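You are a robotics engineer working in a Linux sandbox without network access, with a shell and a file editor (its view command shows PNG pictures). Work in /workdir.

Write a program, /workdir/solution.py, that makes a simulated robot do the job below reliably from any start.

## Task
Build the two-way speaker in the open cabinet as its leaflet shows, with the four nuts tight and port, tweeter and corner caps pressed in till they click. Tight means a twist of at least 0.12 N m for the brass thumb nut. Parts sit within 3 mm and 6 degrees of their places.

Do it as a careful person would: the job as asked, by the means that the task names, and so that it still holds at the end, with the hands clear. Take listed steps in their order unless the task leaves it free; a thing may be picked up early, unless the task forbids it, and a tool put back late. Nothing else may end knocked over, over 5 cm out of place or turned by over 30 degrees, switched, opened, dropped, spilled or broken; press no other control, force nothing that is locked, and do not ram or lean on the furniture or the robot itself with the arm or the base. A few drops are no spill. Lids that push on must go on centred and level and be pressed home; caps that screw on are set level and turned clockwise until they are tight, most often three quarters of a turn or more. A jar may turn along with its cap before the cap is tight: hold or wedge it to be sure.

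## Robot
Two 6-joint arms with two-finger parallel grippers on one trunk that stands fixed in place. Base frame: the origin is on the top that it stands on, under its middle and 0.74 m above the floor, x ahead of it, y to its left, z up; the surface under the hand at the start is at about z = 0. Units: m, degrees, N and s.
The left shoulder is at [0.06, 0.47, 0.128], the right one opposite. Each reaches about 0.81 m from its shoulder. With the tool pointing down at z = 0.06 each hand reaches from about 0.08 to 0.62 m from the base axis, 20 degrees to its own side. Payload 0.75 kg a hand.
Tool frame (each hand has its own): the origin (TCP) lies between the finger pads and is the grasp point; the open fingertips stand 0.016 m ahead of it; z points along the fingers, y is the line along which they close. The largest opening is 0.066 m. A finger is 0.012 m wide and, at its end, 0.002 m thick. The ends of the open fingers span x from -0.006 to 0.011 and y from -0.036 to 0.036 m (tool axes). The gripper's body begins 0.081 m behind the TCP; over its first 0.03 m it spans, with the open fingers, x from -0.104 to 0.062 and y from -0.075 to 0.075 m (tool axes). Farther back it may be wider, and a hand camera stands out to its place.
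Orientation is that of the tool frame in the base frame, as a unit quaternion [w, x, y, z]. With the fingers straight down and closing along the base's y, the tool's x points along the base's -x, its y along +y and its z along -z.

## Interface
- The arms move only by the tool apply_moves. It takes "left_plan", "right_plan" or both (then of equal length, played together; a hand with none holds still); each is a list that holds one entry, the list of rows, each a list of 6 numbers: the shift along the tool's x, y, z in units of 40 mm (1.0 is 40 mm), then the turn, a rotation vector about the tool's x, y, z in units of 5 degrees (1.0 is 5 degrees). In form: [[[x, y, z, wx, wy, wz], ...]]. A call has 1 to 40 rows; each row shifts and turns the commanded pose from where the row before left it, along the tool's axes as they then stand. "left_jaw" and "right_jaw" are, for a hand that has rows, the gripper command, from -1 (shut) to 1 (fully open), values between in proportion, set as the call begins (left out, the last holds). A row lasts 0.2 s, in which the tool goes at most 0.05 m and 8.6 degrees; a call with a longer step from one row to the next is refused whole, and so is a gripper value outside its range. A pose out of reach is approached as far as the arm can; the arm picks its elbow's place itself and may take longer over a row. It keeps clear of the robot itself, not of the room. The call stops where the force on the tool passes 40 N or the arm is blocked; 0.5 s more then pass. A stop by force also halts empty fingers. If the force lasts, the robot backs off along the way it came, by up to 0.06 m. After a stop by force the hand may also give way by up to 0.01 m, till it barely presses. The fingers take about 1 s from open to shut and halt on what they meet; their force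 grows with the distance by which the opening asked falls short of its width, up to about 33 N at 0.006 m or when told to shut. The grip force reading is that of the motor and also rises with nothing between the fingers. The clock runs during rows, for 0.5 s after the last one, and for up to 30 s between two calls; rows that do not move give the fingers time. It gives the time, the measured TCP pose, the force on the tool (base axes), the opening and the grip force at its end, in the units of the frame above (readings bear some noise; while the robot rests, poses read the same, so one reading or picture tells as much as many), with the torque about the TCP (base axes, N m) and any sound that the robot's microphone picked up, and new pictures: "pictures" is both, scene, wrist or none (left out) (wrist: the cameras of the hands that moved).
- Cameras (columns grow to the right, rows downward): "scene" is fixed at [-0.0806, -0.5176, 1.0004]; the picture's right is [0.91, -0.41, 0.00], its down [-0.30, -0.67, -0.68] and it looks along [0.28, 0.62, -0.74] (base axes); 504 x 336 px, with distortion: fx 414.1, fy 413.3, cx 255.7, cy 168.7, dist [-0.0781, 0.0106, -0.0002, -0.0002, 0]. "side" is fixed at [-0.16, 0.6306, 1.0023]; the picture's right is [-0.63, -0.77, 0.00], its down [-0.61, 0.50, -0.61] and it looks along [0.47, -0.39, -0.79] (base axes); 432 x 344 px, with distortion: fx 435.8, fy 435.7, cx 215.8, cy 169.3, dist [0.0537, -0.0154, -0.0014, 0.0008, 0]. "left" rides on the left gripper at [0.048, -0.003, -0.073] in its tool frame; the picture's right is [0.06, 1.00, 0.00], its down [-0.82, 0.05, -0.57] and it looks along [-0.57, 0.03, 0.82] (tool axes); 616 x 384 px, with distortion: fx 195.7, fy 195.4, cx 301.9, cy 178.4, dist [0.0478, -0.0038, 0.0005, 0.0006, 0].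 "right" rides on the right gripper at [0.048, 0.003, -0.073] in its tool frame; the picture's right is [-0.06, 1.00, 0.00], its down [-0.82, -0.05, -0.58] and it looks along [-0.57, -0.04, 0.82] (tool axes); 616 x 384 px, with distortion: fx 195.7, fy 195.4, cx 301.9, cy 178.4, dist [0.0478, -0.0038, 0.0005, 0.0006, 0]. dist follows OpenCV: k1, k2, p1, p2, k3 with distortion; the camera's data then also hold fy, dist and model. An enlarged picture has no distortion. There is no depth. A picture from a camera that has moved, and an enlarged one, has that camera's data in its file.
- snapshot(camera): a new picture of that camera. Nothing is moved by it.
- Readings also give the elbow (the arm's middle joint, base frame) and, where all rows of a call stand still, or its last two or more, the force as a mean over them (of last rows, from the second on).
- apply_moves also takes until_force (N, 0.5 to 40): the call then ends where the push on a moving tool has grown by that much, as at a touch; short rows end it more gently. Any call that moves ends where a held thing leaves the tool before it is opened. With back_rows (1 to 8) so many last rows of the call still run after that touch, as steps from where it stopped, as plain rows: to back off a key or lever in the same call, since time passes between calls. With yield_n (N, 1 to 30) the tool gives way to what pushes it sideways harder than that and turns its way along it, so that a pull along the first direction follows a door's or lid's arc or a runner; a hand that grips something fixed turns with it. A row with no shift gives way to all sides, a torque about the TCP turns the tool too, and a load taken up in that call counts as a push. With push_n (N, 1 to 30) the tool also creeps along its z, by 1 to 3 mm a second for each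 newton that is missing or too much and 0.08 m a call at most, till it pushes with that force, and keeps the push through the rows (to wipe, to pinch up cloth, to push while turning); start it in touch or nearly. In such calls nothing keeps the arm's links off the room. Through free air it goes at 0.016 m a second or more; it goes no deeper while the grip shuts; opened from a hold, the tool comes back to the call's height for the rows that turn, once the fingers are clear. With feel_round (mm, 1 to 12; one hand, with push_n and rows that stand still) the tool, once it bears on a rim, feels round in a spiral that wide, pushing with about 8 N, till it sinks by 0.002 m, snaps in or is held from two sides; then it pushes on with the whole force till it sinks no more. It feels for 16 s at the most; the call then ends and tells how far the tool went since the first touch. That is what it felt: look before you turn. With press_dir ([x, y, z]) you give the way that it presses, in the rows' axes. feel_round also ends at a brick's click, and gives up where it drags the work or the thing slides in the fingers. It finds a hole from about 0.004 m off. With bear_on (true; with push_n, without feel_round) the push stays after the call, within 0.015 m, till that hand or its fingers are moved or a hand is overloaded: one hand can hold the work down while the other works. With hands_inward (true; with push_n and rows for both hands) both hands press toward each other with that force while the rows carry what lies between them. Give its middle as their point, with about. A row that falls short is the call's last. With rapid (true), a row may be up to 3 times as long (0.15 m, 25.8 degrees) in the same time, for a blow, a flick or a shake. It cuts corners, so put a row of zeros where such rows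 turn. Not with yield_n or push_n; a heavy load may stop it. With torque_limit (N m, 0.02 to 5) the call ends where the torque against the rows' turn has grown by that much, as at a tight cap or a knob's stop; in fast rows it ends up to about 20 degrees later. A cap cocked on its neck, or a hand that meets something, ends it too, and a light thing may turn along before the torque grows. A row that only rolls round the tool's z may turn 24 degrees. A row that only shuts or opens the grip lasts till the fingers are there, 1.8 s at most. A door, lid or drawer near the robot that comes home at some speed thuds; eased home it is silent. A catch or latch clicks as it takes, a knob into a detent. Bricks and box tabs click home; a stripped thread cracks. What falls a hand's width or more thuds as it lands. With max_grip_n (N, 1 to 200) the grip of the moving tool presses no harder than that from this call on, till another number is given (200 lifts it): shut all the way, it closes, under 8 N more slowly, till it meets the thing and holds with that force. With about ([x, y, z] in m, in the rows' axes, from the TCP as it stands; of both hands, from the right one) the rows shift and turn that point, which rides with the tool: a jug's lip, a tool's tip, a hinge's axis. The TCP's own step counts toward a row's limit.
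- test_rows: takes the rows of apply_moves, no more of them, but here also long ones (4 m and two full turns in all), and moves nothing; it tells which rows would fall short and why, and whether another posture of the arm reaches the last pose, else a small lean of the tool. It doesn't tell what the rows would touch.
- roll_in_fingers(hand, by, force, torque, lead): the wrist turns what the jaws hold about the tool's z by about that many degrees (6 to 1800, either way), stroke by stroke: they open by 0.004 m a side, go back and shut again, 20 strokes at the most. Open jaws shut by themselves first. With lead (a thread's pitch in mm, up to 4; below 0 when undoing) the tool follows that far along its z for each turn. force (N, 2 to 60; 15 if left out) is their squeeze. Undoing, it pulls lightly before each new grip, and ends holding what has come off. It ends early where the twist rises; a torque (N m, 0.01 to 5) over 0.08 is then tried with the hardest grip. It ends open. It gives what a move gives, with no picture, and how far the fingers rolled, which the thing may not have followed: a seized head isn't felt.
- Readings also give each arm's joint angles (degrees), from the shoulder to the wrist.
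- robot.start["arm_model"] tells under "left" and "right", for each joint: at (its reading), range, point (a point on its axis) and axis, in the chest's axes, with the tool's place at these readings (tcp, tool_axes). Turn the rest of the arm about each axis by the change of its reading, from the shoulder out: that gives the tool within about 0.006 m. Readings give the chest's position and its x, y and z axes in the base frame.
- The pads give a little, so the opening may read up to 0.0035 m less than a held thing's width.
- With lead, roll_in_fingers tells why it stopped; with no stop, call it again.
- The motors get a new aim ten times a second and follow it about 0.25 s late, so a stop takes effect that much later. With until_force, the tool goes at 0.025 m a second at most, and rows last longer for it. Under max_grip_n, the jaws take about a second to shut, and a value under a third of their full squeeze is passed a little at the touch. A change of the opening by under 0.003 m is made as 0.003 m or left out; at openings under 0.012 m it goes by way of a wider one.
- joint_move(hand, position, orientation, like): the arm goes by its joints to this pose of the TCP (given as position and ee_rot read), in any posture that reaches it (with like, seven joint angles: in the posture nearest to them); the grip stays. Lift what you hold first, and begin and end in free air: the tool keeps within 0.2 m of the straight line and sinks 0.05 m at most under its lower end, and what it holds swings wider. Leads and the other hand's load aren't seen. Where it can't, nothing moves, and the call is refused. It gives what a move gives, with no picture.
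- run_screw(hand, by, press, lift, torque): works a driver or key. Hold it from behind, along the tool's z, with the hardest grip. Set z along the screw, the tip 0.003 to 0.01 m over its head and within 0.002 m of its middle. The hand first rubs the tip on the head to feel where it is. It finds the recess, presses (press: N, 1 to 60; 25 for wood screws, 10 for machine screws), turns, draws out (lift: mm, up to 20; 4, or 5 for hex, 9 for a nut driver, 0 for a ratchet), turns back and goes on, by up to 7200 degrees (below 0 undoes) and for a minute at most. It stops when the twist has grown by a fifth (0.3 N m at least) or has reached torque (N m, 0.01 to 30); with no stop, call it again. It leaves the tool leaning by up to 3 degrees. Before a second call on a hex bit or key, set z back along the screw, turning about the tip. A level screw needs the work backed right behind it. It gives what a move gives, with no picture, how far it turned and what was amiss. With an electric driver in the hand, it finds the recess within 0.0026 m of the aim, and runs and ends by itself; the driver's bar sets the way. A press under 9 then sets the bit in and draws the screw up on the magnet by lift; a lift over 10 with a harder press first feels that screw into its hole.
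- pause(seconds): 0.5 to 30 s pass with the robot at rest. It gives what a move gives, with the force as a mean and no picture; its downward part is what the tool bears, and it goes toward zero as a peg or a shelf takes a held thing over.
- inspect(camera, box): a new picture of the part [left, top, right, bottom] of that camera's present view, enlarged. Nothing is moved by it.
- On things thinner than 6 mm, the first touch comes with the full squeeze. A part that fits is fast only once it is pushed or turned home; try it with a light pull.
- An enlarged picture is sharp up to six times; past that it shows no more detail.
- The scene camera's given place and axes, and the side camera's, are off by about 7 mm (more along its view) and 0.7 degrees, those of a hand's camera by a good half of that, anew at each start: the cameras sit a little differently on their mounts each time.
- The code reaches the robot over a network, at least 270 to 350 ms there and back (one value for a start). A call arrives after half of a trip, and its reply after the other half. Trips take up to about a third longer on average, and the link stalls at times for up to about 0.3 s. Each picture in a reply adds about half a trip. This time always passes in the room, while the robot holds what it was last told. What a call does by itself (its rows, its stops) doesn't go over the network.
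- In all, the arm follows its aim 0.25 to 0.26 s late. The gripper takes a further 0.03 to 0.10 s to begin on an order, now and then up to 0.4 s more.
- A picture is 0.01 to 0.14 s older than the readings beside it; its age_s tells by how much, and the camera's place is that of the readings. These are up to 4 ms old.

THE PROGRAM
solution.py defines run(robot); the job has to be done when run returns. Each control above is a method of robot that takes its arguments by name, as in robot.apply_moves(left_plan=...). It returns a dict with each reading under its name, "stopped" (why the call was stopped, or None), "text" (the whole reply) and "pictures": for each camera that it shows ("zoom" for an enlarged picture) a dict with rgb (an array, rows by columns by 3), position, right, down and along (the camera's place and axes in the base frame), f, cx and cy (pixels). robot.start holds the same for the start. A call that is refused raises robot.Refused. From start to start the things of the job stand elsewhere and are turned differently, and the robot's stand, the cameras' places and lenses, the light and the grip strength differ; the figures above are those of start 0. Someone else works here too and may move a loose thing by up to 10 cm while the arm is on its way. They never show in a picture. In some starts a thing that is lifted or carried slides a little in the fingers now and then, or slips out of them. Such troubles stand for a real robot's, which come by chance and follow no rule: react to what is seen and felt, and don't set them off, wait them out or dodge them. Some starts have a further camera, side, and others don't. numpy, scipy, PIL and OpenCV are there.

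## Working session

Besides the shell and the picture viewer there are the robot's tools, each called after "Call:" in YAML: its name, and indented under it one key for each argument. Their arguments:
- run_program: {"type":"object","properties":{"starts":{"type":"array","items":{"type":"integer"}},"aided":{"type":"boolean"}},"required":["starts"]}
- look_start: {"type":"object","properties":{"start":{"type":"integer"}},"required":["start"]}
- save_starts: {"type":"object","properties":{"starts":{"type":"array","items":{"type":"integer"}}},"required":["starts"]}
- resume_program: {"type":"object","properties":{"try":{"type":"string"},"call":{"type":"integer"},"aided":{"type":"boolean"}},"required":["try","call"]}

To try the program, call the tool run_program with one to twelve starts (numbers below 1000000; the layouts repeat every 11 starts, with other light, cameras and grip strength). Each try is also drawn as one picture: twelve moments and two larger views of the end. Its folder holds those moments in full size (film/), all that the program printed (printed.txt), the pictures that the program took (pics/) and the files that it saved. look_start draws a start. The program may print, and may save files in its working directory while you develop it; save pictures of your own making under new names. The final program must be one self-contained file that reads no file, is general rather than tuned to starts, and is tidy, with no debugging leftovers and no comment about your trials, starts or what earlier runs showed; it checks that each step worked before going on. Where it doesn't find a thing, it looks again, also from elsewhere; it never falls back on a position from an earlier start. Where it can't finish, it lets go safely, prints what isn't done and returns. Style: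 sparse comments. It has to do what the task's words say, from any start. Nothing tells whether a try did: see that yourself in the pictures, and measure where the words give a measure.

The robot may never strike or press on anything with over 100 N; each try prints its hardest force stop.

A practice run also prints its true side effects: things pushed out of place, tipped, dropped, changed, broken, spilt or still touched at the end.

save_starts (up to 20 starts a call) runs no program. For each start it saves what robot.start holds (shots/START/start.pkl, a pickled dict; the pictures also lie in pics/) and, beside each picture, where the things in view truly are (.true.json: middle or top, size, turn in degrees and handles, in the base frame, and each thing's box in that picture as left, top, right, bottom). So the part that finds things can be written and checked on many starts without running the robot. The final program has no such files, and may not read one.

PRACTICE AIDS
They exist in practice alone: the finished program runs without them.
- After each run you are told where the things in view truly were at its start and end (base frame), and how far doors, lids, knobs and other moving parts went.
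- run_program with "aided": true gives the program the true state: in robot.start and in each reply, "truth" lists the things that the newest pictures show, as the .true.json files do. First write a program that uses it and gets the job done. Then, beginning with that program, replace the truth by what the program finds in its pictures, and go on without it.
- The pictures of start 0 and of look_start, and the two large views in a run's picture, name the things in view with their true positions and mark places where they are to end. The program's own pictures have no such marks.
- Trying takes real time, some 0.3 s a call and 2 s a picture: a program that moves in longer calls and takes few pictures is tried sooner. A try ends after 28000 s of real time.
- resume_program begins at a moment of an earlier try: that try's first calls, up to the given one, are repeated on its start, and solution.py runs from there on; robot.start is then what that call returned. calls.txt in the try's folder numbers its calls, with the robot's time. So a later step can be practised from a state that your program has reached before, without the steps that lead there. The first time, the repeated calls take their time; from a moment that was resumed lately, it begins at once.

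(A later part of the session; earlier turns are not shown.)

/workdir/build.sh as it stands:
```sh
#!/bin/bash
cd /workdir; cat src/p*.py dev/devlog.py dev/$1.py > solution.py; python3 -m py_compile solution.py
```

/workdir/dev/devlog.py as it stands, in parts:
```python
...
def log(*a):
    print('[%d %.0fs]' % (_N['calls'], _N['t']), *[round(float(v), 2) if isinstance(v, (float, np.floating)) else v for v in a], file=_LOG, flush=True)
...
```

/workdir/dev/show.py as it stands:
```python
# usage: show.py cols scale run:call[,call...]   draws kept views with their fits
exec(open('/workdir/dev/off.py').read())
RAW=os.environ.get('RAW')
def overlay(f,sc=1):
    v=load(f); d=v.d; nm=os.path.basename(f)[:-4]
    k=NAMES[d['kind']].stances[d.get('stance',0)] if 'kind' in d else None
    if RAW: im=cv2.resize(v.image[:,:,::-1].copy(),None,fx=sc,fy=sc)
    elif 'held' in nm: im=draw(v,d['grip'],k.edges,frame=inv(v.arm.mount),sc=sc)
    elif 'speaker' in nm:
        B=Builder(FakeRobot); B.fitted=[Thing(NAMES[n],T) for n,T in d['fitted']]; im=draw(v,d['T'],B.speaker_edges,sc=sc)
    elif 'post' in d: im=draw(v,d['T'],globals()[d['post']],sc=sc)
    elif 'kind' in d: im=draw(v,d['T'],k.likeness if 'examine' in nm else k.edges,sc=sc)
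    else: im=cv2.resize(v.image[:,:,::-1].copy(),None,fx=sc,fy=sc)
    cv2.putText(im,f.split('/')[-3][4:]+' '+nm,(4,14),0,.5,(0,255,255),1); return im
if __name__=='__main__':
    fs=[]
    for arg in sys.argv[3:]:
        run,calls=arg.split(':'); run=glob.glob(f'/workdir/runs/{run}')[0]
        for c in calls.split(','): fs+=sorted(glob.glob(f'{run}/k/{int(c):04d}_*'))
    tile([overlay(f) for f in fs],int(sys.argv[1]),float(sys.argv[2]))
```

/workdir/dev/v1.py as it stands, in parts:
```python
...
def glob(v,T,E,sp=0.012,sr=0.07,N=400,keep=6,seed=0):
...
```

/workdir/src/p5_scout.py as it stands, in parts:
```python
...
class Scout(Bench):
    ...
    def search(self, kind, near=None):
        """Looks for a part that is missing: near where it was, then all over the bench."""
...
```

```bash
cd /workdir && head -20 runs/035_start76/log.txt | cut -c1-170; python3 - <<'EOF'
import glob,re
from collections import Counter
tot=Counter(); miss=Counter()
for d in sorted(glob.glob('/workdir/runs/03[03]_*'))+sorted(glob.glob('/workdir/runs/028_*')):
    n=0
    for l in open(d+'/log.txt'):
        if '] not in' in l: n+=1
        m=re.search(r'=== state (\w+)',l)
        if m: tot[m[1]]+=1; miss[m[1],n]+=1; n=0
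for k in tot: print(k,tot[k],sorted((n,c) for (kk,n),c in miss.items() if kk==k and n))
EOF
grep -B12 -A3 "passed its limit" runs/033_start81/log.txt | cut -c1-170
```

```text
[860 1564s] sight thumb nut 0.0 0 [0. 0. 0.]
[862 1568s] identify thumb nut [(2.02, array([ 497., -186.]))]
[864 1571s] examine thumb nut [(0, -56, 0.33), (1, -62, 0.23), (2, -143, 0.2)] [ 497.53 -185.02]
[867 1583s] examine thumb nut [(0, 76, 0.95), (1, -40, 0.46), (2, -54, 0.42)] [ 500.28 -184.84]
[870 1597s] sight thumb nut 0.92 60 [-3.8   0.12  0.11]
[874 1604s]   settle [-0.6  -0.23 -3.7 ] [ 0.01 -0.28 -0.2  -0.1   0.25  0.02] [ 42.41  52.95  47.57 -22.3   93.2  131.01]
[877 1609s]   settle [0.   0.7  1.35] [ 0.03 -0.06  0.43 -0.22 -0.34  0.2 ] [ 42.43  53.17  48.2  -22.41  92.61 131.19]
[877 1609s] take thumb nut right spin 270.0 pitch -24.0 skew 0.0 cant 0.0 room 47.61 miss 0.7 high -1.35
[878 1610s] shut 19.8 32.4
[881 1613s] held thumb nut 0.85 35 [-0.06  0.22  0.19] [ 0.83  0.18 -0.  ]
[884 1624s] held thumb nut 1.0 40 [ 0.07 -0.02 -0.07] [-0.08 -0.    0.  ]
[886 1628s] set down thumb nut [150.97  51.44   2.02]
[891 1643s] examine thumb nut [(0, 84, 1.0), (1, -59, 0.24), (2, -68, 0.41)] [153.9   48.78]
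[893 1647s] sight thumb nut 0.95 61 [-0.2  -0.02  0.11]
[897 1654s]   settle [ 0.04 -1.03  0.4 ] [-0.03 -0.01  0.11  0.01  0.08 -0.07] [76.18 24.16 97.41  2.11 60.32  2.5 ]
[900 1658s]   settle [-0.12  0.71 -0.53] [ 0.08 -0.06 -0.01 -0.18 -0.13  0.04] [76.29 24.12 97.29  1.92 60.11  2.62]
[900 1658s] take thumb nut left spin 285.0 pitch 0.0 skew 0.0 cant 0.0 room 37.6 miss 0.72 high 0.53
[901 1660s] shut 19.8 33.1
[904 1662s] held thumb nut 0.98 42 [-0.24  0.26 -0.  ] [ 0.28  0.43 -0.  ]
[906 1668s] held thumb nut 0.93 39 [ 0.01 -0.01  0.02] [-0.1   0.09  0.  ]
survey 35 []
crossover 35 []
block 69 []
brace 32 [(2, 1), (4, 1), (7, 1)]
baffle 32 [(1, 5), (3, 1)]
tweeter 31 [(1, 1)]
port 31 [(1, 1)]
woofer 31 [(1, 3)]
washer 123 [(1, 16), (2, 3), (3, 1)]
nut 120 [(1, 5)]
cap 120 [(1, 3)]
[1389 2495s] lower 1.4 [ 0.2   0.11 -0.55] [6.1, -3.7, 10.7] 16.8
[1390 2495s] held corner cap 0.95 20 [-0.06 -0.01  0.06] [ 0.02 -0.04 -0.  ]
[1391 2497s] lower -0.7 [0.2  0.05 1.9 ] [10.4, -7.9, 2.9] 16.8
[1398 2508s]   settle [ 0.65  0.74 -0.29] [ 0.1   0.27 -0.55  0.    0.53  0.  ] [37.67 40.74 48.58  1.52 82.61 -6.82]
[1400 2511s] press [60.15 99.74 92.12] [8.1, -8.4, 3.3] 0.0
[1401 2513s] press [59.11 98.49 91.73] [11.3, -9.9, 10.2] 0.0
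[1402 2514s] press [58.38 97.5  91.56] [5.2, -5.8, 9.0] 0.0
[1403 2516s] press [58.32 97.36 91.42] [6.6, -6.9, 11.4] 0.0
[1404 2518s] press [55.82 95.03 90.69] [3.2, -4.4, 14.7] 0.0
[1405 2519s] press [55.68 95.25 90.38] [12.7, -12.0, 25.9] 0.0
[1406 2521s] press [55.58 95.18 90.3 ] [0.6, -2.7, 23.7] 0.0
[1407 2522s] press [55.46 95.05 90.28] [6.0, -7.2, 28.5] 0.0
[1408 2524s]   ~ apply_moves {'stopped': 'stopped in row 4 (left hand): the force on the tool passed its limit at 40 N (the readings are from after the stop); the command
[1412 2528s] speaker 0.83 0.91 63 [ 0.47 -0.15 -0.  ] [-0.    0.    0.25]
[1413 2528s] seat both 1.0 [-0.95  0.07  0.  ] 1.0 [-0.96  0.07  0.08]
[1413 2528s] seat corner cap 1.0 38 [-0.95  0.07  0.  ] [-0. -0. -0.]
```

```bash
cd /workdir; ./build.sh full
```

```text
(no output)
```

Call:
run_program:
  starts: [82,83,84,85,86,87,88,89,90,91,92,93]

```text
start 82: the program ran to its end; ended at 2335 s after 1236 calls; force stops 0; side effects: none; picture: runs/036_start82/film.png
truly, at the start (base frame, m): open speaker cabinet middle [0.367, 0.201, 0.049], turned -95.0 degrees; crossover board middle [0.183, 0.079, 0.013], turned -109.0 degrees; wooden brace middle [0.506, 0.476, 0.015], turned 79.0 degrees; damping block middle [0.451, 0.011, 0.015], turned -91.0 degrees; damping block middle [0.483, -0.071, 0.015], turned 180.0 degrees; speaker baffle middle [0.264, 0.445, 0.026], turned -168.0 degrees; square woofer middle [0.306, 0.042, 0.028], turned 90.0 degrees; orange washer middle [0.155, 0.225, 0.003], turned -145.0 degrees; orange washer middle [0.392, 0.053, 0.003], turned -114.0 degrees; orange washer middle [0.321, -0.126, 0.003], turned 48.0 degrees; orange washer middle [0.505, -0.159, 0.003], turned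 16.0 degrees; port tube middle [0.56, -0.065, 0.024], turned 93.0 degrees; dome tweeter middle [0.259, -0.137, 0.014], turned -92.0 degrees; brass thumb nut middle [0.389, 0.005, 0.006], turned 81.0 degrees; grey corner cap middle [0.143, 0.328, 0.007], turned -120.0 degrees; brass thumb nut middle [0.414, -0.08, 0.006], turned 84.0 degrees
truly, at the end (base frame, m): open speaker cabinet middle [0.398, 0.197, 0.049], turned -99.0 degrees; crossover board middle [0.351, 0.205, 0.026], turned -99.0 degrees; wooden brace middle [0.41, 0.196, 0.063], turned -99.0 degrees; damping block middle [0.462, 0.214, 0.024], turned -99.0 degrees; damping block middle [0.453, 0.163, 0.024], turned -99.0 degrees; speaker baffle middle [0.398, 0.197, 0.094], turned -100.0 degrees; square woofer middle [0.359, 0.205, 0.075], turned 170.0 degrees; orange washer middle [0.327, 0.247, 0.094], turned -137.0 degrees; orange washer middle [0.315, 0.173, 0.094], turned 172.0 degrees; orange washer middle [0.402, 0.235, 0.094], turned -170.0 degrees; orange washer middle [0.39, 0.16, 0.094], turned 80.0 degrees; port tube middle [0.454, 0.155, 0.073], turned 113.0 degrees; dome tweeter middle [0.464, 0.215, 0.089], turned -87.0 degrees; brass thumb nut middle [0.315, 0.173, 0.103], turned -35.0 degrees; grey corner cap middle [0.309, 0.272, 0.096], turned -114.0 degrees; brass thumb nut middle [0.402, 0.235, 0.103], turned -145.0 degrees
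The speaker is built.

start 83: the program ran to its end; ended at 2332 s after 1227 calls; force stops 0; side effects: none; picture: runs/036_start83/film.png
truly, at the start (base frame, m): open speaker cabinet middle [0.36, 0.19, 0.049], turned -90.0 degrees; crossover board middle [0.056, 0.12, 0.013], turned -69.0 degrees; wooden brace middle [0.474, 0.506, 0.015], turned 21.0 degrees; damping block middle [0.485, 0.044, 0.015], turned -108.0 degrees; damping block middle [0.387, -0.143, 0.015], turned -149.0 degrees; speaker baffle middle [0.268, 0.355, 0.026], turned -89.0 degrees; square woofer middle [0.381, 0.012, 0.028], turned -93.0 degrees; orange washer middle [0.18, -0.072, 0.003], turned -63.0 degrees; orange washer middle [0.16, 0.025, 0.003], turned -75.0 degrees; orange washer middle [0.212, -0.033, 0.003], turned 27.0 degrees; orange washer middle [0.498, -0.161, 0.003], turned 108.0 degrees; port tube middle [0.542, -0.078, 0.024], turned 75.0 degrees; dome tweeter middle [0.634, -0.11, 0.014], turned -90.0 degrees; brass thumb nut middle [0.165, 0.095, 0.006], turned -171.0 degrees; grey corner cap middle [0.459, 0.308, 0.007], turned 150.0 degrees; brass thumb nut middle [0.306, -0.103, 0.006], turned 69.0 degrees
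truly, at the end (base frame, m): open speaker cabinet middle [0.359, 0.191, 0.049], turned -90.0 degrees; crossover board middle [0.311, 0.192, 0.026], turned -90.0 degrees; wooden brace middle [0.372, 0.191, 0.063], turned -90.0 degrees; damping block middle [0.418, 0.218, 0.024], turned -90.0 degrees; damping block middle [0.418, 0.166, 0.024], turned -90.0 degrees; speaker baffle middle [0.359, 0.192, 0.094], turned -91.0 degrees; square woofer middle [0.318, 0.193, 0.075], turned -91.0 degrees; orange washer middle [0.358, 0.23, 0.094], turned 65.0 degrees; orange washer middle [0.282, 0.23, 0.094], turned -47.0 degrees; orange washer middle [0.281, 0.155, 0.094], turned -38.0 degrees; orange washer middle [0.357, 0.154, 0.094], turned -163.0 degrees; port tube middle [0.421, 0.159, 0.073], turned 101.0 degrees; dome tweeter middle [0.422, 0.219, 0.089], turned -75.0 degrees; brass thumb nut middle [0.281, 0.155, 0.103], turned 112.0 degrees; grey corner cap middle [0.459, 0.131, 0.096], turned 89.0 degrees; brass thumb nut middle [0.357, 0.154, 0.103], turned 114.0 degrees
The speaker is built.

start 84: the program ran to its end; ended at 2409 s after 1269 calls; force stops 0; side effects: none; picture: runs/036_start84/film.png
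truly, at the start (base frame, m): open speaker cabinet middle [0.335, 0.198, 0.049], turned -89.0 degrees; crossover board middle [0.108, 0.225, 0.013], turned -178.0 degrees; wooden brace middle [0.448, 0.514, 0.015], turned -135.0 degrees; damping block middle [0.65, -0.077, 0.015], turned 93.0 degrees; damping block middle [0.441, -0.107, 0.015], turned -91.0 degrees; speaker baffle middle [0.336, 0.366, 0.026], turned -94.0 degrees; square woofer middle [0.248, 0.034, 0.028], turned 82.0 degrees; orange washer middle [0.093, 0.004, 0.003], turned -88.0 degrees; orange washer middle [0.423, -0.053, 0.003], turned -139.0 degrees; orange washer middle [0.486, 0.099, 0.003], turned 165.0 degrees; orange washer middle [0.151, 0.115, 0.003], turned 144.0 degrees; port tube middle [0.357, -0.113, 0.024], turned -92.0 degrees; dome tweeter middle [0.439, 0.018, 0.014], turned -104.0 degrees; brass thumb nut middle [0.559, -0.126, 0.006], turned 18.0 degrees; grey corner cap middle [0.119, 0.305, 0.007], turned -10.0 degrees; brass thumb nut middle [0.5, -0.023, 0.006], turned 180.0 degrees
truly, at the end (base frame, m): open speaker cabinet middle [0.334, 0.197, 0.049], turned -88.0 degrees; crossover board middle [0.286, 0.195, 0.026], turned 91.0 degrees; wooden brace middle [0.346, 0.197, 0.063], turned 92.0 degrees; damping block middle [0.394, 0.174, 0.024], turned -88.0 degrees; damping block middle [0.394, 0.226, 0.024], turned -88.0 degrees; speaker baffle middle [0.335, 0.197, 0.094], turned -89.0 degrees; square woofer middle [0.294, 0.198, 0.075], turned 91.0 degrees; orange washer middle [0.257, 0.157, 0.094], turned -86.0 degrees; orange washer middle [0.333, 0.16, 0.094], turned -53.0 degrees; orange washer middle [0.256, 0.233, 0.094], turned -147.0 degrees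; port tube middle [0.397, 0.167, 0.073], turned -46.0 degrees; dome tweeter middle [0.396, 0.227, 0.089], turned 92.0 degrees; brass thumb nut middle [0.334, 0.159, 0.103], turned 76.0 degrees; grey corner cap middle [0.233, 0.254, 0.096], turned 23.0 degrees; brass thumb nut middle [0.332, 0.235, 0.103], turned -35.0 degrees; grey corner cap middle [0.236, 0.134, 0.096], turned 1.0 degrees
The speaker is built.

start 85: the program ran to its end; ended at 1977 s after 1092 calls; force stops 0; side effects: none; picture: runs/036_start85/film.png
truly, at the start (base frame, m): open speaker cabinet middle [0.318, 0.188, 0.049], turned 92.0 degrees; crossover board middle [0.357, -0.172, 0.013], turned 3.0 degrees; wooden brace middle [0.089, 0.258, 0.015], turned 80.0 degrees; damping block middle [0.481, 0.072, 0.015], turned -87.0 degrees; damping block middle [0.494, -0.007, 0.015], turned -108.0 degrees; speaker baffle middle [0.361, 0.401, 0.025], turned -6.0 degrees; square woofer middle [0.357, 0.022, 0.028], turned -91.0 degrees; orange washer middle [0.122, -0.031, 0.003], turned -177.0 degrees; orange washer middle [0.201, 0.017, 0.003], turned -56.0 degrees; orange washer middle [0.135, 0.065, 0.003], turned -159.0 degrees; orange washer middle [0.206, -0.054, 0.003], turned -157.0 degrees; port tube middle [0.336, -0.085, 0.024], turned -63.0 degrees; dome tweeter middle [0.523, -0.119, 0.014], turned -79.0 degrees; brass thumb nut middle [0.087, 0.026, 0.006], turned 155.0 degrees; grey corner cap middle [0.244, 0.472, 0.007], turned -110.0 degrees; brass thumb nut middle [0.506, 0.127, 0.006], turned -142.0 degrees
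truly, at the end (base frame, m): open speaker cabinet middle [0.319, 0.186, 0.049], turned 92.0 degrees; crossover board middle [0.367, 0.188, 0.026], turned -88.0 degrees; wooden brace middle [0.307, 0.186, 0.063], turned 92.0 degrees; damping block middle [0.26, 0.158, 0.024], turned -88.0 degrees; damping block middle [0.258, 0.21, 0.024], turned -88.0 degrees; speaker baffle middle [0.319, 0.186, 0.094], turned 91.0 degrees; square woofer middle [0.359, 0.187, 0.075], turned 1.0 degrees; orange washer middle [0.321, 0.148, 0.094], turned 118.0 degrees; orange washer middle [0.396, 0.226, 0.094], turned 60.0 degrees; orange washer middle [0.398, 0.151, 0.094], turned -126.0 degrees; orange washer middle [0.32, 0.224, 0.094], turned -123.0 degrees; port tube middle [0.256, 0.217, 0.073], turned 43.0 degrees; dome tweeter middle [0.258, 0.157, 0.089], turned -61.0 degrees; brass thumb nut middle [0.398, 0.15, 0.103], turned 39.0 degrees; grey corner cap middle [0.42, 0.13, 0.096], turned -152.0 degrees; brass thumb nut middle [0.396, 0.226, 0.103], turned -42.0 degrees
The speaker is built.

start 86: the program ran to its end; ended at 2201 s after 1227 calls; force stops 0; side effects: none; picture: runs/036_start86/film.png
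truly, at the start (base frame, m): open speaker cabinet middle [0.363, 0.187, 0.049], turned -91.0 degrees; crossover board middle [0.169, 0.126, 0.013], turned -155.0 degrees; wooden brace middle [0.407, 0.505, 0.015], turned -1.0 degrees; damping block middle [0.47, 0.069, 0.015], turned -93.0 degrees; damping block middle [0.473, -0.184, 0.015], turned 99.0 degrees; speaker baffle middle [0.392, 0.36, 0.024], turned -86.0 degrees; square woofer middle [0.327, 0.034, 0.028], turned -94.0 degrees; orange washer middle [0.252, -0.067, 0.003], turned -16.0 degrees; orange washer middle [0.391, -0.068, 0.003], turned 52.0 degrees; orange washer middle [0.035, -0.07, 0.003], turned -39.0 degrees; orange washer middle [0.246, -0.01, 0.003], turned -128.0 degrees; port tube middle [0.126, -0.033, 0.024], turned -129.0 degrees; dome tweeter middle [0.67, -0.062, 0.014], turned 49.0 degrees; brass thumb nut middle [0.419, 0.009, 0.006], turned 117.0 degrees; grey corner cap middle [0.136, 0.266, 0.007], turned -161.0 degrees; brass thumb nut middle [0.141, 0.04, 0.006], turned 55.0 degrees
truly, at the end (base frame, m): open speaker cabinet middle [0.36, 0.187, 0.049], turned -91.0 degrees; crossover board middle [0.312, 0.189, 0.026], turned -91.0 degrees; wooden brace middle [0.372, 0.187, 0.063], turned -91.0 degrees; damping block middle [0.419, 0.213, 0.024], turned -91.0 degrees; damping block middle [0.419, 0.16, 0.024], turned 89.0 degrees; speaker baffle middle [0.36, 0.187, 0.094], turned -91.0 degrees; square woofer middle [0.319, 0.189, 0.075], turned -91.0 degrees; orange washer middle [0.359, 0.225, 0.094], turned 103.0 degrees; orange washer middle [0.357, 0.15, 0.094], turned 142.0 degrees; orange washer middle [0.281, 0.15, 0.094], turned -177.0 degrees;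 orange washer middle [0.283, 0.226, 0.094], turned -99.0 degrees; port tube middle [0.422, 0.154, 0.073], turned -128.0 degrees; dome tweeter middle [0.423, 0.214, 0.089], turned 123.0 degrees; brass thumb nut middle [0.359, 0.225, 0.103], turned -154.0 degrees; grey corner cap middle [0.258, 0.129, 0.096], turned 138.0 degrees; brass thumb nut middle [0.283, 0.226, 0.103], turned 66.0 degrees
The speaker is built.

start 87: the program ran to its end; ended at 1994 s after 1108 calls; force stops 0; side effects: none; picture: runs/036_start87/film.png
truly, at the start (base frame, m): open speaker cabinet middle [0.378, 0.242, 0.049], turned -93.0 degrees; crossover board middle [0.101, 0.162, 0.013], turned -27.0 degrees; wooden brace middle [0.494, 0.545, 0.015], turned 156.0 degrees; damping block middle [0.479, 0.124, 0.015], turned -98.0 degrees; damping block middle [0.49, 0.05, 0.015], turned -90.0 degrees; speaker baffle middle [0.369, 0.422, 0.026], turned -91.0 degrees; square woofer middle [0.374, 0.097, 0.028], turned -83.0 degrees; orange washer middle [0.287, 0.037, 0.003], turned 67.0 degrees; orange washer middle [0.372, -0.127, 0.003], turned 143.0 degrees; orange washer middle [0.265, -0.105, 0.003], turned 96.0 degrees; orange washer middle [0.396, 0.015, 0.003], turned -135.0 degrees; port tube middle [0.479, -0.017, 0.024], turned 53.0 degrees; dome tweeter middle [0.155, -0.14, 0.014], turned -126.0 degrees; brass thumb nut middle [0.179, 0.357, 0.006], turned 52.0 degrees; grey corner cap middle [0.208, 0.273, 0.007], turned 106.0 degrees; brass thumb nut middle [0.272, 0.138, 0.006], turned 95.0 degrees
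truly, at the end (base frame, m): open speaker cabinet middle [0.376, 0.243, 0.049], turned -94.0 degrees; crossover board middle [0.328, 0.247, 0.026], turned -93.0 degrees; wooden brace middle [0.387, 0.243, 0.063], turned 86.0 degrees; damping block middle [0.435, 0.214, 0.024], turned -94.0 degrees; speaker baffle middle [0.376, 0.243, 0.094], turned -94.0 degrees; square woofer middle [0.336, 0.246, 0.075], turned -4.0 degrees; orange washer middle [0.301, 0.286, 0.094], turned 79.0 degrees; port tube middle [0.435, 0.207, 0.073], turned 79.0 degrees; dome tweeter middle [0.439, 0.267, 0.089], turned -130.0 degrees; brass thumb nut middle [0.3, 0.286, 0.103], turned 63.0 degrees; grey corner cap middle [0.272, 0.189, 0.096], turned 12.0 degrees; brass thumb nut middle [0.295, 0.211, 0.103], turned 9.0 degrees; grey corner cap middle [0.279, 0.309, 0.096], turned 83.0 degrees; brass thumb nut middle [0.371, 0.205, 0.103], turned -65.0 degrees; grey corner cap middle [0.479, 0.297, 0.096], turned 77.0 degrees; brass thumb nut middle [0.376, 0.281, 0.103], turned -112.0 degrees
The speaker is built.

start 88: the program ran to its end; ended at 1777 s after 974 calls; force stops 1, the hardest at 51 N; side effects: none; picture: runs/036_start88/film.png
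truly, at the start (base frame, m): open speaker cabinet middle [0.378, 0.306, 0.049], turned -92.0 degrees; crossover board middle [0.084, 0.141, 0.013], turned 17.0 degrees; wooden brace middle [0.478, 0.625, 0.015], turned -180.0 degrees; damping block middle [0.257, 0.179, 0.015], turned 60.0 degrees; damping block middle [0.483, 0.115, 0.015], turned -120.0 degrees; speaker baffle middle [0.395, 0.513, 0.022], turned -92.0 degrees; square woofer middle [0.373, 0.147, 0.028], turned -95.0 degrees; orange washer middle [0.178, 0.181, 0.003], turned -175.0 degrees; orange washer middle [0.283, -0.08, 0.003], turned -157.0 degrees; orange washer middle [0.177, 0.016, 0.003], turned -62.0 degrees; orange washer middle [0.168, 0.132, 0.003], turned 95.0 degrees; port tube middle [0.363, 0.009, 0.024], turned 180.0 degrees; dome tweeter middle [0.344, -0.078, 0.014], turned 179.0 degrees; brass thumb nut middle [0.312, -0.002, 0.006], turned 174.0 degrees; grey corner cap middle [0.203, 0.334, 0.007], turned -37.0 degrees; brass thumb nut middle [0.226, 0.079, 0.006], turned -62.0 degrees
truly, at the end (base frame, m): open speaker cabinet middle [0.378, 0.303, 0.049], turned -93.0 degrees; crossover board middle [0.33, 0.305, 0.026], turned 87.0 degrees; wooden brace middle [0.391, 0.303, 0.063], turned 87.0 degrees; damping block middle [0.44, 0.326, 0.024], turned 87.0 degrees; damping block middle [0.437, 0.273, 0.024], turned -93.0 degrees; speaker baffle middle [0.378, 0.303, 0.094], turned -93.0 degrees; square woofer middle [0.338, 0.305, 0.075], turned -93.0 degrees; orange washer middle [0.303, 0.345, 0.094], turned -162.0 degrees; orange washer middle [0.375, 0.265, 0.094], turned 81.0 degrees; orange washer middle [0.378, 0.341, 0.094], turned 55.0 degrees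; orange washer middle [0.299, 0.269, 0.094], turned 31.0 degrees; port tube middle [0.439, 0.268, 0.073], turned 146.0 degrees; dome tweeter middle [0.442, 0.328, 0.089], turned -154.0 degrees; brass thumb nut middle [0.379, 0.341, 0.103], turned -107.0 degrees; grey corner cap middle [0.481, 0.358, 0.096], turned 154.0 degrees; brass thumb nut middle [0.299, 0.269, 0.103], turned -154.0 degrees
The speaker is built.

start 89: the program ran to its end; ended at 2049 s after 1104 calls; force stops 0; side effects: none; picture: runs/036_start89/film.png
truly, at the start (base frame, m): open speaker cabinet middle [0.24, 0.206, 0.049], turned 93.0 degrees; crossover board middle [0.255, 0.019, 0.013], turned -94.0 degrees; wooden brace middle [0.488, 0.292, 0.015], turned 71.0 degrees; damping block middle [0.491, 0.172, 0.015], turned -7.0 degrees; damping block middle [0.274, -0.098, 0.015], turned -74.0 degrees; speaker baffle middle [0.245, 0.438, 0.026], turned 176.0 degrees; square woofer middle [0.357, 0.036, 0.028], turned -90.0 degrees; orange washer middle [0.523, -0.165, 0.003], turned 76.0 degrees; orange washer middle [0.192, 0.029, 0.003], turned -102.0 degrees; orange washer middle [0.461, -0.099, 0.003], turned -127.0 degrees; orange washer middle [0.195, -0.09, 0.003], turned 52.0 degrees; port tube middle [0.617, -0.078, 0.024], turned 8.0 degrees; dome tweeter middle [0.38, -0.129, 0.014], turned -141.0 degrees; brass thumb nut middle [0.518, -0.117, 0.006], turned 24.0 degrees; grey corner cap middle [0.384, 0.249, 0.007], turned -146.0 degrees; brass thumb nut middle [0.406, 0.12, 0.006], turned 42.0 degrees
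truly, at the end (base frame, m): open speaker cabinet middle [0.242, 0.202, 0.049], turned 93.0 degrees; crossover board middle [0.29, 0.204, 0.026], turned -87.0 degrees; wooden brace middle [0.23, 0.202, 0.063], turned 93.0 degrees; damping block middle [0.182, 0.172, 0.024], turned 93.0 degrees; damping block middle [0.18, 0.224, 0.024], turned 93.0 degrees; speaker baffle middle [0.242, 0.203, 0.094], turned 93.0 degrees; square woofer middle [0.282, 0.204, 0.075], turned -87.0 degrees; orange washer middle [0.322, 0.169, 0.094], turned -69.0 degrees; orange washer middle [0.246, 0.165, 0.094], turned -140.0 degrees; orange washer middle [0.318, 0.244, 0.094], turned 175.0 degrees; port tube middle [0.179, 0.232, 0.073], turned 12.0 degrees; dome tweeter middle [0.182, 0.172, 0.089], turned -153.0 degrees; brass thumb nut middle [0.242, 0.241, 0.103], turned 121.0 degrees; grey corner cap middle [0.339, 0.267, 0.096], turned -85.0 degrees; brass thumb nut middle [0.318, 0.244, 0.103], turned 134.0 degrees; grey corner cap middle [0.345, 0.147, 0.096], turned 50.0 degrees
The speaker is built.

start 90: the program ran to its end; ended at 2189 s after 1175 calls; force stops 0; side effects: none; picture: runs/036_start90/film.png
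truly, at the start (base frame, m): open speaker cabinet middle [0.35, 0.198, 0.049], turned -90.0 degrees; crossover board middle [0.124, -0.151, 0.013], turned 4.0 degrees; wooden brace middle [0.296, 0.49, 0.015], turned 171.0 degrees; damping block middle [0.611, -0.114, 0.015], turned -157.0 degrees; damping block middle [0.485, 0.053, 0.015], turned -95.0 degrees; speaker baffle middle [0.325, 0.366, 0.026], turned -96.0 degrees; square woofer middle [0.335, 0.045, 0.028], turned -54.0 degrees; orange washer middle [0.241, 0.097, 0.003], turned -31.0 degrees; orange washer middle [0.469, 0.003, 0.003], turned 84.0 degrees; orange washer middle [0.254, -0.165, 0.003], turned -127.0 degrees; orange washer middle [0.488, -0.18, 0.003], turned 66.0 degrees; port tube middle [0.363, -0.181, 0.024], turned -68.0 degrees; dome tweeter middle [0.216, -0.082, 0.014], turned -93.0 degrees; brass thumb nut middle [0.462, -0.101, 0.006], turned -41.0 degrees; grey corner cap middle [0.503, 0.388, 0.007], turned -158.0 degrees; brass thumb nut middle [0.326, -0.066, 0.006], turned -162.0 degrees
truly, at the end (base frame, m): open speaker cabinet middle [0.352, 0.198, 0.049], turned -89.0 degrees; crossover board middle [0.305, 0.198, 0.026], turned -90.0 degrees; wooden brace middle [0.365, 0.198, 0.063], turned 91.0 degrees; damping block middle [0.412, 0.173, 0.024], turned -89.0 degrees; damping block middle [0.412, 0.225, 0.024], turned -89.0 degrees; speaker baffle middle [0.351, 0.198, 0.094], turned -89.0 degrees; square woofer middle [0.312, 0.198, 0.075], turned -90.0 degrees; orange washer middle [0.273, 0.236, 0.094], turned 14.0 degrees; orange washer middle [0.274, 0.16, 0.094], turned 10.0 degrees; orange washer middle [0.35, 0.16, 0.094], turned 156.0 degrees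; port tube middle [0.414, 0.167, 0.073], turned -37.0 degrees; dome tweeter middle [0.413, 0.227, 0.089], turned -107.0 degrees; brass thumb nut middle [0.35, 0.16, 0.103], turned 17.0 degrees; grey corner cap middle [0.453, 0.139, 0.096], turned 144.0 degrees; brass thumb nut middle [0.349, 0.236, 0.103], turned -28.0 degrees; grey corner cap middle [0.452, 0.259, 0.096], turned 178.0 degrees
The speaker is built.

start 91: the program ran to its end; ended at 2452 s after 1325 calls; force stops 1, the hardest at 41 N; side effects: none; picture: runs/036_start91/film.png
truly, at the start (base frame, m): open speaker cabinet middle [0.406, 0.183, 0.049], turned -90.0 degrees; crossover board middle [0.202, 0.359, 0.013], turned -153.0 degrees; wooden brace middle [0.563, 0.507, 0.015], turned 59.0 degrees; damping block middle [0.474, 0.033, 0.015], turned 69.0 degrees; damping block middle [0.14, 0.085, 0.015], turned 20.0 degrees; speaker baffle middle [0.405, 0.351, 0.026], turned -89.0 degrees; square woofer middle [0.35, 0.009, 0.028], turned -166.0 degrees; orange washer middle [0.103, -0.143, 0.003], turned 89.0 degrees; orange washer middle [0.163, -0.088, 0.003], turned 15.0 degrees; orange washer middle [0.354, -0.085, 0.003], turned 7.0 degrees; orange washer middle [0.471, -0.172, 0.003], turned -69.0 degrees; port tube middle [0.299, -0.101, 0.024], turned -99.0 degrees; dome tweeter middle [0.607, -0.099, 0.014], turned 11.0 degrees; brass thumb nut middle [0.442, -0.057, 0.006], turned 88.0 degrees; grey corner cap middle [0.236, 0.452, 0.007], turned -10.0 degrees; brass thumb nut middle [0.536, -0.09, 0.006], turned 170.0 degrees
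truly, at the end (base frame, m): open speaker cabinet middle [0.436, 0.184, 0.049], turned -90.0 degrees; crossover board middle [0.389, 0.183, 0.026], turned 90.0 degrees; wooden brace middle [0.449, 0.184, 0.063], turned -90.0 degrees; damping block middle [0.497, 0.158, 0.024], turned 90.0 degrees; damping block middle [0.496, 0.21, 0.024], turned 89.0 degrees; speaker baffle middle [0.436, 0.184, 0.094], turned -90.0 degrees; square woofer middle [0.396, 0.183, 0.075], turned 180.0 degrees; orange washer middle [0.358, 0.145, 0.094], turned 47.0 degrees; orange washer middle [0.358, 0.222, 0.094], turned 46.0 degrees; orange washer middle [0.434, 0.146, 0.094], turned 14.0 degrees; port tube middle [0.498, 0.152, 0.073], turned -83.0 degrees; dome tweeter middle [0.498, 0.212, 0.089], turned 56.0 degrees; brass thumb nut middle [0.434, 0.222, 0.103], turned -169.0 degrees; grey corner cap middle [0.337, 0.244, 0.096], turned -55.0 degrees; brass thumb nut middle [0.434, 0.146, 0.103], turned -176.0 degrees; grey corner cap middle [0.536, 0.123, 0.096], turned -88.0 degrees
The speaker is built.

start 92: the program ran to its end; ended at 412 s after 177 calls; force stops 0; side effects: none; picture: runs/036_start92/film.png
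truly, at the start (base frame, m): open speaker cabinet middle [0.36, 0.19, 0.049], turned -90.0 degrees; crossover board middle [0.161, 0.248, 0.013], turned -158.0 degrees; wooden brace middle [0.455, 0.469, 0.015], turned -8.0 degrees; damping block middle [0.181, 0.151, 0.015], turned 109.0 degrees; damping block middle [0.617, -0.112, 0.015], turned 161.0 degrees; speaker baffle middle [0.358, 0.349, 0.026], turned -89.0 degrees; square woofer middle [0.341, 0.039, 0.028], turned 177.0 degrees; orange washer middle [0.266, -0.169, 0.003], turned 6.0 degrees; orange washer middle [0.257, -0.104, 0.003], turned 25.0 degrees; orange washer middle [0.263, 0.054, 0.003], turned 153.0 degrees; orange washer middle [0.491, -0.075, 0.003], turned 130.0 degrees; port tube middle [0.435, -0.127, 0.024], turned 30.0 degrees; dome tweeter middle [0.186, 0.061, 0.014], turned 168.0 degrees; brass thumb nut middle [0.43, 0.054, 0.006], turned -122.0 degrees; grey corner cap middle [0.274, 0.515, 0.007], turned -4.0 degrees; brass thumb nut middle [0.149, -0.15, 0.006], turned 70.0 degrees
truly, at the end (base frame, m): open speaker cabinet middle [0.36, 0.19, 0.049], turned -90.0 degrees; crossover board middle [0.312, 0.19, 0.026], turned 90.0 degrees; wooden brace middle [0.455, 0.469, 0.015], turned -8.0 degrees; damping block middle [0.181, 0.151, 0.015], turned 109.0 degrees; damping block middle [0.617, -0.112, 0.015], turned 161.0 degrees; speaker baffle middle [0.358, 0.349, 0.026], turned -89.0 degrees; square woofer middle [0.341, 0.039, 0.028], turned 177.0 degrees; orange washer middle [0.266, -0.169, 0.003], turned 6.0 degrees; orange washer middle [0.257, -0.104, 0.003], turned 25.0 degrees; orange washer middle [0.263, 0.054, 0.003], turned 153.0 degrees; orange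 washer middle [0.491, -0.075, 0.003], turned 130.0 degrees; port tube middle [0.435, -0.127, 0.024], turned 30.0 degrees; dome tweeter middle [0.186, 0.061, 0.014], turned 168.0 degrees; brass thumb nut middle [0.43, 0.054, 0.006], turned -122.0 degrees; grey corner cap middle [0.274, 0.515, 0.007], turned -4.0 degrees; brass thumb nut middle [0.149, -0.15, 0.006], turned 70.0 degrees
Stopped: no crossover was found. Not fitted: crossover, damping block, damping block, brace, baffle, tweeter, port, woofer, washer, washer, washer, washer, thumb nut, thumb nut, thumb nut, thumb nut, corner cap, corner cap, corner cap, corner cap.

start 93: the program ran to its end; ended at 2198 s after 1149 calls; force stops 0; side effects: none; picture: runs/036_start93/film.png
truly, at the start (base frame, m): open speaker cabinet middle [0.367, 0.201, 0.049], turned -95.0 degrees; crossover board middle [0.183, 0.079, 0.013], turned -109.0 degrees; wooden brace middle [0.506, 0.476, 0.015], turned 79.0 degrees; damping block middle [0.451, 0.011, 0.015], turned -91.0 degrees; damping block middle [0.483, -0.071, 0.015], turned 180.0 degrees; speaker baffle middle [0.264, 0.445, 0.026], turned -168.0 degrees; square woofer middle [0.306, 0.042, 0.028], turned 90.0 degrees; orange washer middle [0.155, 0.225, 0.003], turned -145.0 degrees; orange washer middle [0.392, 0.053, 0.003], turned -114.0 degrees; orange washer middle [0.321, -0.126, 0.003], turned 48.0 degrees; orange washer middle [0.505, -0.159, 0.003], turned 16.0 degrees; port tube middle [0.56, -0.065, 0.024], turned 93.0 degrees; dome tweeter middle [0.259, -0.137, 0.014], turned -92.0 degrees; brass thumb nut middle [0.389, 0.005, 0.006], turned 81.0 degrees; grey corner cap middle [0.143, 0.328, 0.007], turned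 -120.0 degrees; brass thumb nut middle [0.414, -0.08, 0.006], turned 84.0 degrees
truly, at the end (base frame, m): open speaker cabinet middle [0.368, 0.201, 0.049], turned -95.0 degrees; crossover board middle [0.319, 0.206, 0.026], turned -95.0 degrees; wooden brace middle [0.38, 0.2, 0.063], turned -95.0 degrees; damping block middle [0.43, 0.222, 0.024], turned -95.0 degrees; damping block middle [0.425, 0.17, 0.024], turned -95.0 degrees; speaker baffle middle [0.368, 0.201, 0.094], turned -95.0 degrees; square woofer middle [0.328, 0.204, 0.075], turned 175.0 degrees; orange washer middle [0.293, 0.245, 0.094], turned -135.0 degrees; orange washer middle [0.288, 0.17, 0.094], turned 172.0 degrees; orange washer middle [0.369, 0.239, 0.094], turned -168.0 degrees; orange washer middle [0.363, 0.163, 0.094], turned 85.0 degrees; port tube middle [0.427, 0.164, 0.073], turned 119.0 degrees; dome tweeter middle [0.432, 0.224, 0.089], turned -84.0 degrees; brass thumb nut middle [0.287, 0.17, 0.103], turned -23.0 degrees; grey corner cap middle [0.274, 0.27, 0.096], turned -110.0 degrees; brass thumb nut middle [0.369, 0.239, 0.103], turned -122.0 degrees
The speaker is built.
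```

```bash
cd /workdir && cat > dev/near.sh <<'EOF'
#!/bin/bash
cd /workdir/runs; for d in $1_*; do echo -n "== $d: "; awk '/\] not in/{n++} /=== state/{if(n)printf "%s x%d; ",$5,n; n=0} END{print ""}' $d/log.txt; grep "SETBACK\|NOT SEATED\|slid \[\|passed its limit\|TROUBLE\|not tight\|blocked" $d/log.txt | cut -c1-140; done
EOF
chmod +x dev/near.sh; dev/near.sh 036; grep "seat\|speaker" runs/036_start92/log.txt | head -12 | cut -c1-140; c=$(ls runs/036_start92/k | grep seat | cut -c1-4 | paste -sd,); python3 dev/show.py 3 .95 036_start92:$c
```

```text
== 036_start82: washer x3; cap x1; 
[758 1425s] NOT SEATED False
== 036_start83: brace x4; port x1; washer x2; cap x1; 
[263 524s] SETBACK the brace hangs askew in the fingers
== 036_start84: tweeter x5; washer x1; 
[371 728s] SETBACK the tweeter would not go in
== 036_start85: block x1; baffle x1; 
== 036_start86: crossover x1; block x1; washer x1; 
== 036_start87: 
== 036_start88: port x1; 
[382 701s]   ~ apply_moves {'stopped': 'stopped in row 3 (left hand): the force on the tool passed its limit at 51 N (the readings are from 
== 036_start89: 
== 036_start90: brace x1; woofer x1; 
== 036_start91: woofer x1; washer x1; washer x1; nut x3; cap x2; 
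[71 181s] SETBACK the crossover is not where it was in the fingers
[73 187s] SETBACK the crossover slipped out of the fingers
[630 1160s] SETBACK the washer hangs askew in the fingers
[748 1391s] NOT SEATED False
[1265 2346s] SETBACK the place of the corner cap is out of reach
[1317 2438s]   ~ apply_moves {'stopped': 'stopped in row 4 (left hand): the force on the tool passed its limit at 41 N (the readings are fro
== 036_start92: 
[68 168s] SETBACK the crossover slipped out of the fingers
[93 211s] SETBACK the crossover slipped out of the fingers
[174 391s] TROUBLE no crossover was found
== 036_start93: baffle x1; washer x1; nut x1; 
[75 178s] speaker 0.86 0.89 207 [-0.27 -0.04 -0.01] [-0.   -0.    0.02]
[91 206s] speaker 0.95 0.97 112 [ 0.52  0.04 -0.01] [-0.    0.   -0.02]Traceback (most recent call last):
  File "/workdir/dev/show.py", line 19, in <module>
    for c in calls.split(','): fs+=sorted(glob.glob(f'{run}/k/{int(c):04d}_*'))
                                                               ~~~^^^
ValueError: invalid literal for int() with base 10: ''
```

View /tmp/m.png

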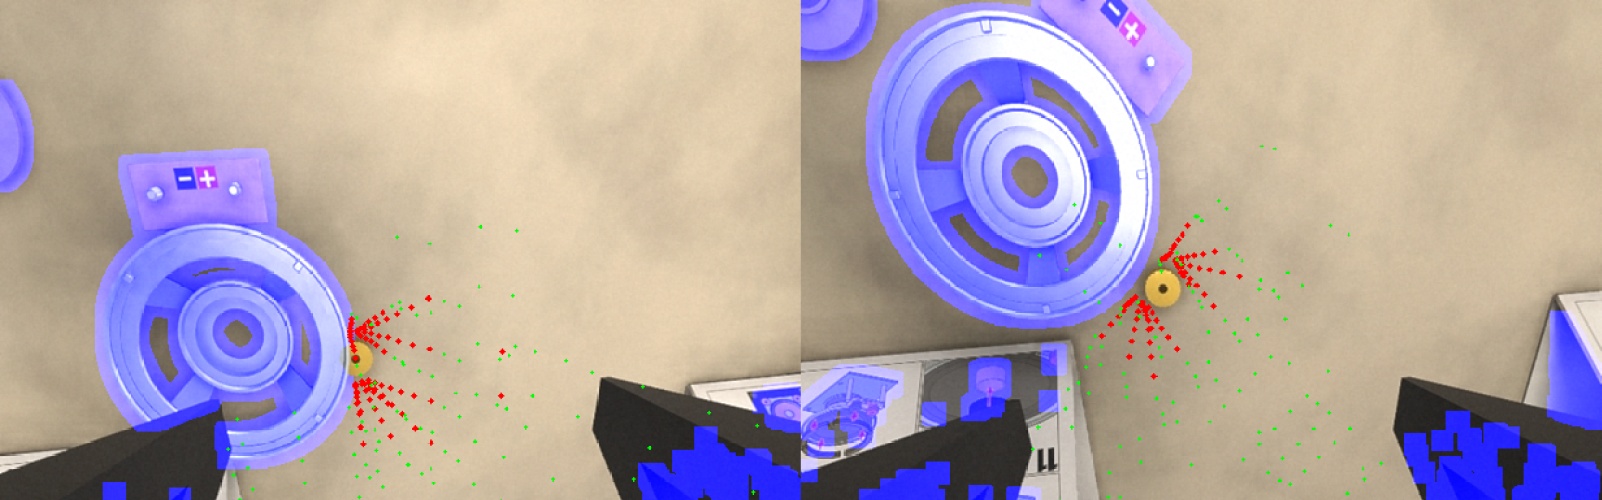

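```bash
cd /workdir && grep -v "identify\|adj\|cal \|leaflet" runs/036_start92/log.txt | cut -c1-170 | head -40; echo; awk -F'[[ ]' '$2>=225 && $2<=345' runs/036_start83/log.txt | grep -v settle | cut -c1-150
```

```text
[36 93s] watch 51 0.92 0.94 213 [-2.8  -7.08  8.15] [ 0.5  -0.41  0.73]
[59 135s] === state survey wall 254
[61 156s] sight crossover 0.86 93 [-0.27  0.11  0.31]
[65 163s]   settle [ 0.01  0.56 -0.33] [-0.08 -0.01 -0.08  0.21  0.02 -0.06] [ 64.93  -7.35 139.37   0.59  47.49  89.01]
[65 163s] take crossover left spin 0.0 pitch 0.0 skew 0.0 cant 0.0 room 18.81 miss 0.56 high 0.33
[66 165s] shut 32.8 32.4
[68 168s]   ~ apply_moves {'stopped': 'stopped in row 4 (left hand): the held thing left the tool; the commanded pose is now the measured one'}
[68 168s] SETBACK the crossover slipped out of the fingers
[73 174s] watch 5 0.92 0.94 214 [ 0.16 -0.01  0.  ] [-0.   -0.   -0.01]
[75 178s] speaker 0.86 0.89 207 [-0.27 -0.04 -0.01] [-0.   -0.    0.02]
[77 182s] sight crossover 0.87 97 [-0.24 -0.24  0.37]
[81 190s]   settle [ 0.79 -0.84 -0.84] [-0.06 -0.29  0.1   0.22  0.25 -0.21] [ 64.72  -7.94 139.82   0.58  47.74  88.17]
[84 194s]   settle [0.68 0.74 0.54] [ 0.19  0.14 -0.01  0.04 -0.15  0.33] [ 64.97  -7.51 139.71   0.4   47.34  88.7 ]
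[84 194s] take crossover left spin 0.0 pitch 0.0 skew 0.0 cant 0.0 room 19.51 miss 1.0 high -0.54
[85 196s] shut 32.8 32.9
[88 199s] held crossover 0.91 74 [-0.22  0.05  0.19] [-0.25  0.12 -0.01]
[90 206s] held crossover 0.84 68 [-0.07 -0.06  0.04] [-0.02 -0.   -0.15]
[91 206s] speaker 0.95 0.97 112 [ 0.52  0.04 -0.01] [-0.    0.   -0.02]
[93 211s]   ~ apply_moves {'stopped': 'stopped in row 5 (left hand): the held thing left the tool; the commanded pose is now the measured one'}
[93 211s] SETBACK the crossover slipped out of the fingers
[96 218s] fallen crossover []
[98 221s] fallen crossover []
[100 224s] fallen crossover []
[102 227s] fallen crossover []
[126 270s] fallen crossover []
[150 331s] fallen crossover []
[174 391s] fallen crossover []
[174 391s] TROUBLE no crossover was found

[233 473s] lower 24.5 [0.42 0.63 3.31] [0.7, 2.5, 6.2] 10.7
[233 473s] not in
[237 478s] held brace 0.81 34 [1.06 0.21 0.04] [-0.04 -1.17  0.16]
[238 478s] speaker 1.0 1.0 70 [ 0.08 -0.05  0.01] [-0.    0.   -0.02]
[241 482s] held brace 0.71 30 [ 0.04 -0.06  0.01] [-0.13 -0.46 -0.01]
[245 490s] lower 24.5 [ 0.25 -0.48  0.18] [0.3, -0.7, 2.0] 10.7
[246 490s] held brace 0.75 24 [ 5.24  0.22 13.44] [ -3.81 -34.7   -1.54]
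[246 490s] not in
[250 498s] held brace 0.9 45 [-10.66   0.36 -10.7 ] [ 3.2  34.1   1.59]
[251 498s] speaker 0.98 1.0 58 [-0.65 -0.43  0.01] [ 0.    0.   -0.06]
[254 508s] held brace 0.86 44 [ 0.17  0.02 -0.08] [-0.06  0.07  0.  ]
[258 516s] lower 24.5 [1.19 0.31 1.98] [2.7, -1.9, 7.8] 10.7
[259 516s] held brace 0.69 20 [ 2.5  -0.06  9.36] [ -3.84 -20.78  -0.85]
[259 516s] not in
[263 524s] held brace 0.83 40 [-10.03   0.45  -8.53] [ 3.12 28.15  1.24]
[263 524s] SETBACK the brace hangs askew in the fingers
[266 534s] held brace 0.98 47 [-0.24  0.13 -0.07] [0.32 1.55 0.12]
[268 538s] set down brace [491.26 450.21   0.75]
[272 543s] watch 5 0.88 0.91 175 [ 0.51  0.22 -0.  ] [-0.   -0.    0.04]
[274 548s] speaker 0.99 1.0 110 [-0.43 -0.3  -0.  ] [-0.    0.   -0.04]
[276 552s] sight brace 0.94 60 [-0.19  0.96  0.09]
[280 561s] take brace left spin 0.0 pitch 0.0 skew 0.0 cant 0.0 room 45.45 miss 0.67 high -0.64
[281 562s] shut 10.7 32.9
[284 565s] held brace 0.82 41 [ 0.27 -0.56  0.1 ] [-1.93  0.42  0.1 ]
[286 572s] held brace 0.76 37 [-0.47 -0.18  0.09] [ 0.46  1.5  -0.28]
[287 572s] speaker 0.97 1.0 61 [0.44 0.47 0.01] [-0.    0.    0.09]
[290 577s] held brace 0.73 36 [-0.1  -0.05  0.24] [ 0.04  0.09 -0.03]
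[294 584s] lower 24.5 [-0.34  0.3   3.97] [0.1, 0.0, 8.6] 10.7
[294 584s] not in
[298 590s] held brace 0.88 43 [ 0.1  -0.09  0.16] [ 0.1  -0.2  -0.22]
[299 590s] speaker 1.0 1.0 65 [0.12 0.01 0.01] [-0.    0.   -0.02]
[302 594s] held brace 0.82 40 [-0.07  0.01  0.12] [-0.03 -0.07  0.06]
[306 603s] lower 24.5 [ 1.1  -1.35 -0.38] [-0.1, -0.6, 2.8] 10.7
[307 603s] held brace 0.76 38 [-0.04  0.27 -0.3 ] [0.27 1.19 0.32]
[308 606s] lower 17.5 [ 1.   -1.24  0.07] [5.6, -5.0, -0.6] 10.7
[309 606s] held brace 0.8 39 [ 0.31  0.09 -0.08] [-0.01  0.13  0.1 ]
[310 608s] lower 12.5 [ 0.06 -1.63 -1.97] [-1.7, 1.5, 0.9] 10.7
[311 610s] lower 0.5 [ 0.61 -0.88  0.91] [-0.9, 0.7, 4.6] 10.7
[312 612s] lower -2.0 [ 0.71 -0.93  2.78] [-1.0, -0.5, 8.9] 10.7
[317 618s] speaker 1.0 1.0 81 [ 0.09 -0.04  0.02] [-0.    0.    0.01]
[318 618s] seat both 0.85 [0.7  0.74 0.  ] 0.81 [0.07 0.66 0.25]
[318 618s] seat brace 0.85 46 [0.7  0.74 0.  ] [-0.01 -0.   -0.08]
[318 618s] === state brace wall 616
[319 618s] watch 3 0.88 0.91 162 [-0.07  0.08 -0.  ] [-0.   -0.   -0.05]
[321 625s] sight baffle 0.87 95 [ 0.23  0.58 -0.12]
[325 633s] take baffle left spin 0.0 pitch 0.0 skew 0.0 cant 0.0 room 16.07 miss 0.19 high -0.97
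[326 635s] shut 48.5 33.4
[330 640s] held baffle 0.88 65 [ 1.71  0.11 -0.14] [ 0.99 -0.41  1.38]
[332 645s] held baffle 0.89 66 [ 0.06  0.   -0.03] [-0.11  0.31  0.04]
[333 645s] watch 5 0.77 0.94 79 [-0.06 -0.44 -0.  ] [-0.    0.    0.11]
[337 654s] lower 10.6 [0.01 0.3  1.88] [0.7, -1.1, 1.0] 48.1
[338 654s] held baffle 0.85 63 [ 0.06  0.11 -0.01] [-0.07  0.3   0.06]
[339 656s] lower -1.4 [0.18 0.54 1.93] [1.6, -0.5, 1.8] 48.1
[340 658s] lower -2.0 [0.1  0.5  2.45] [-1.1, 0.0, 1.9] 48.1
[344 663s] speaker 0.88 0.92 137 [-0.1  -0.04  0.01] [-0.    0.    0.17]
[345 663s] seat both 0.79 [ 0.05 -0.08  0.03] 0.83 [-0.01 -0.02  0.48]
[345 663s] seat baffle 0.79 84 [ 0.05 -0.08  0.03] [ 0.   -0.    0.02]
[345 663s] === state baffle wall 659
```

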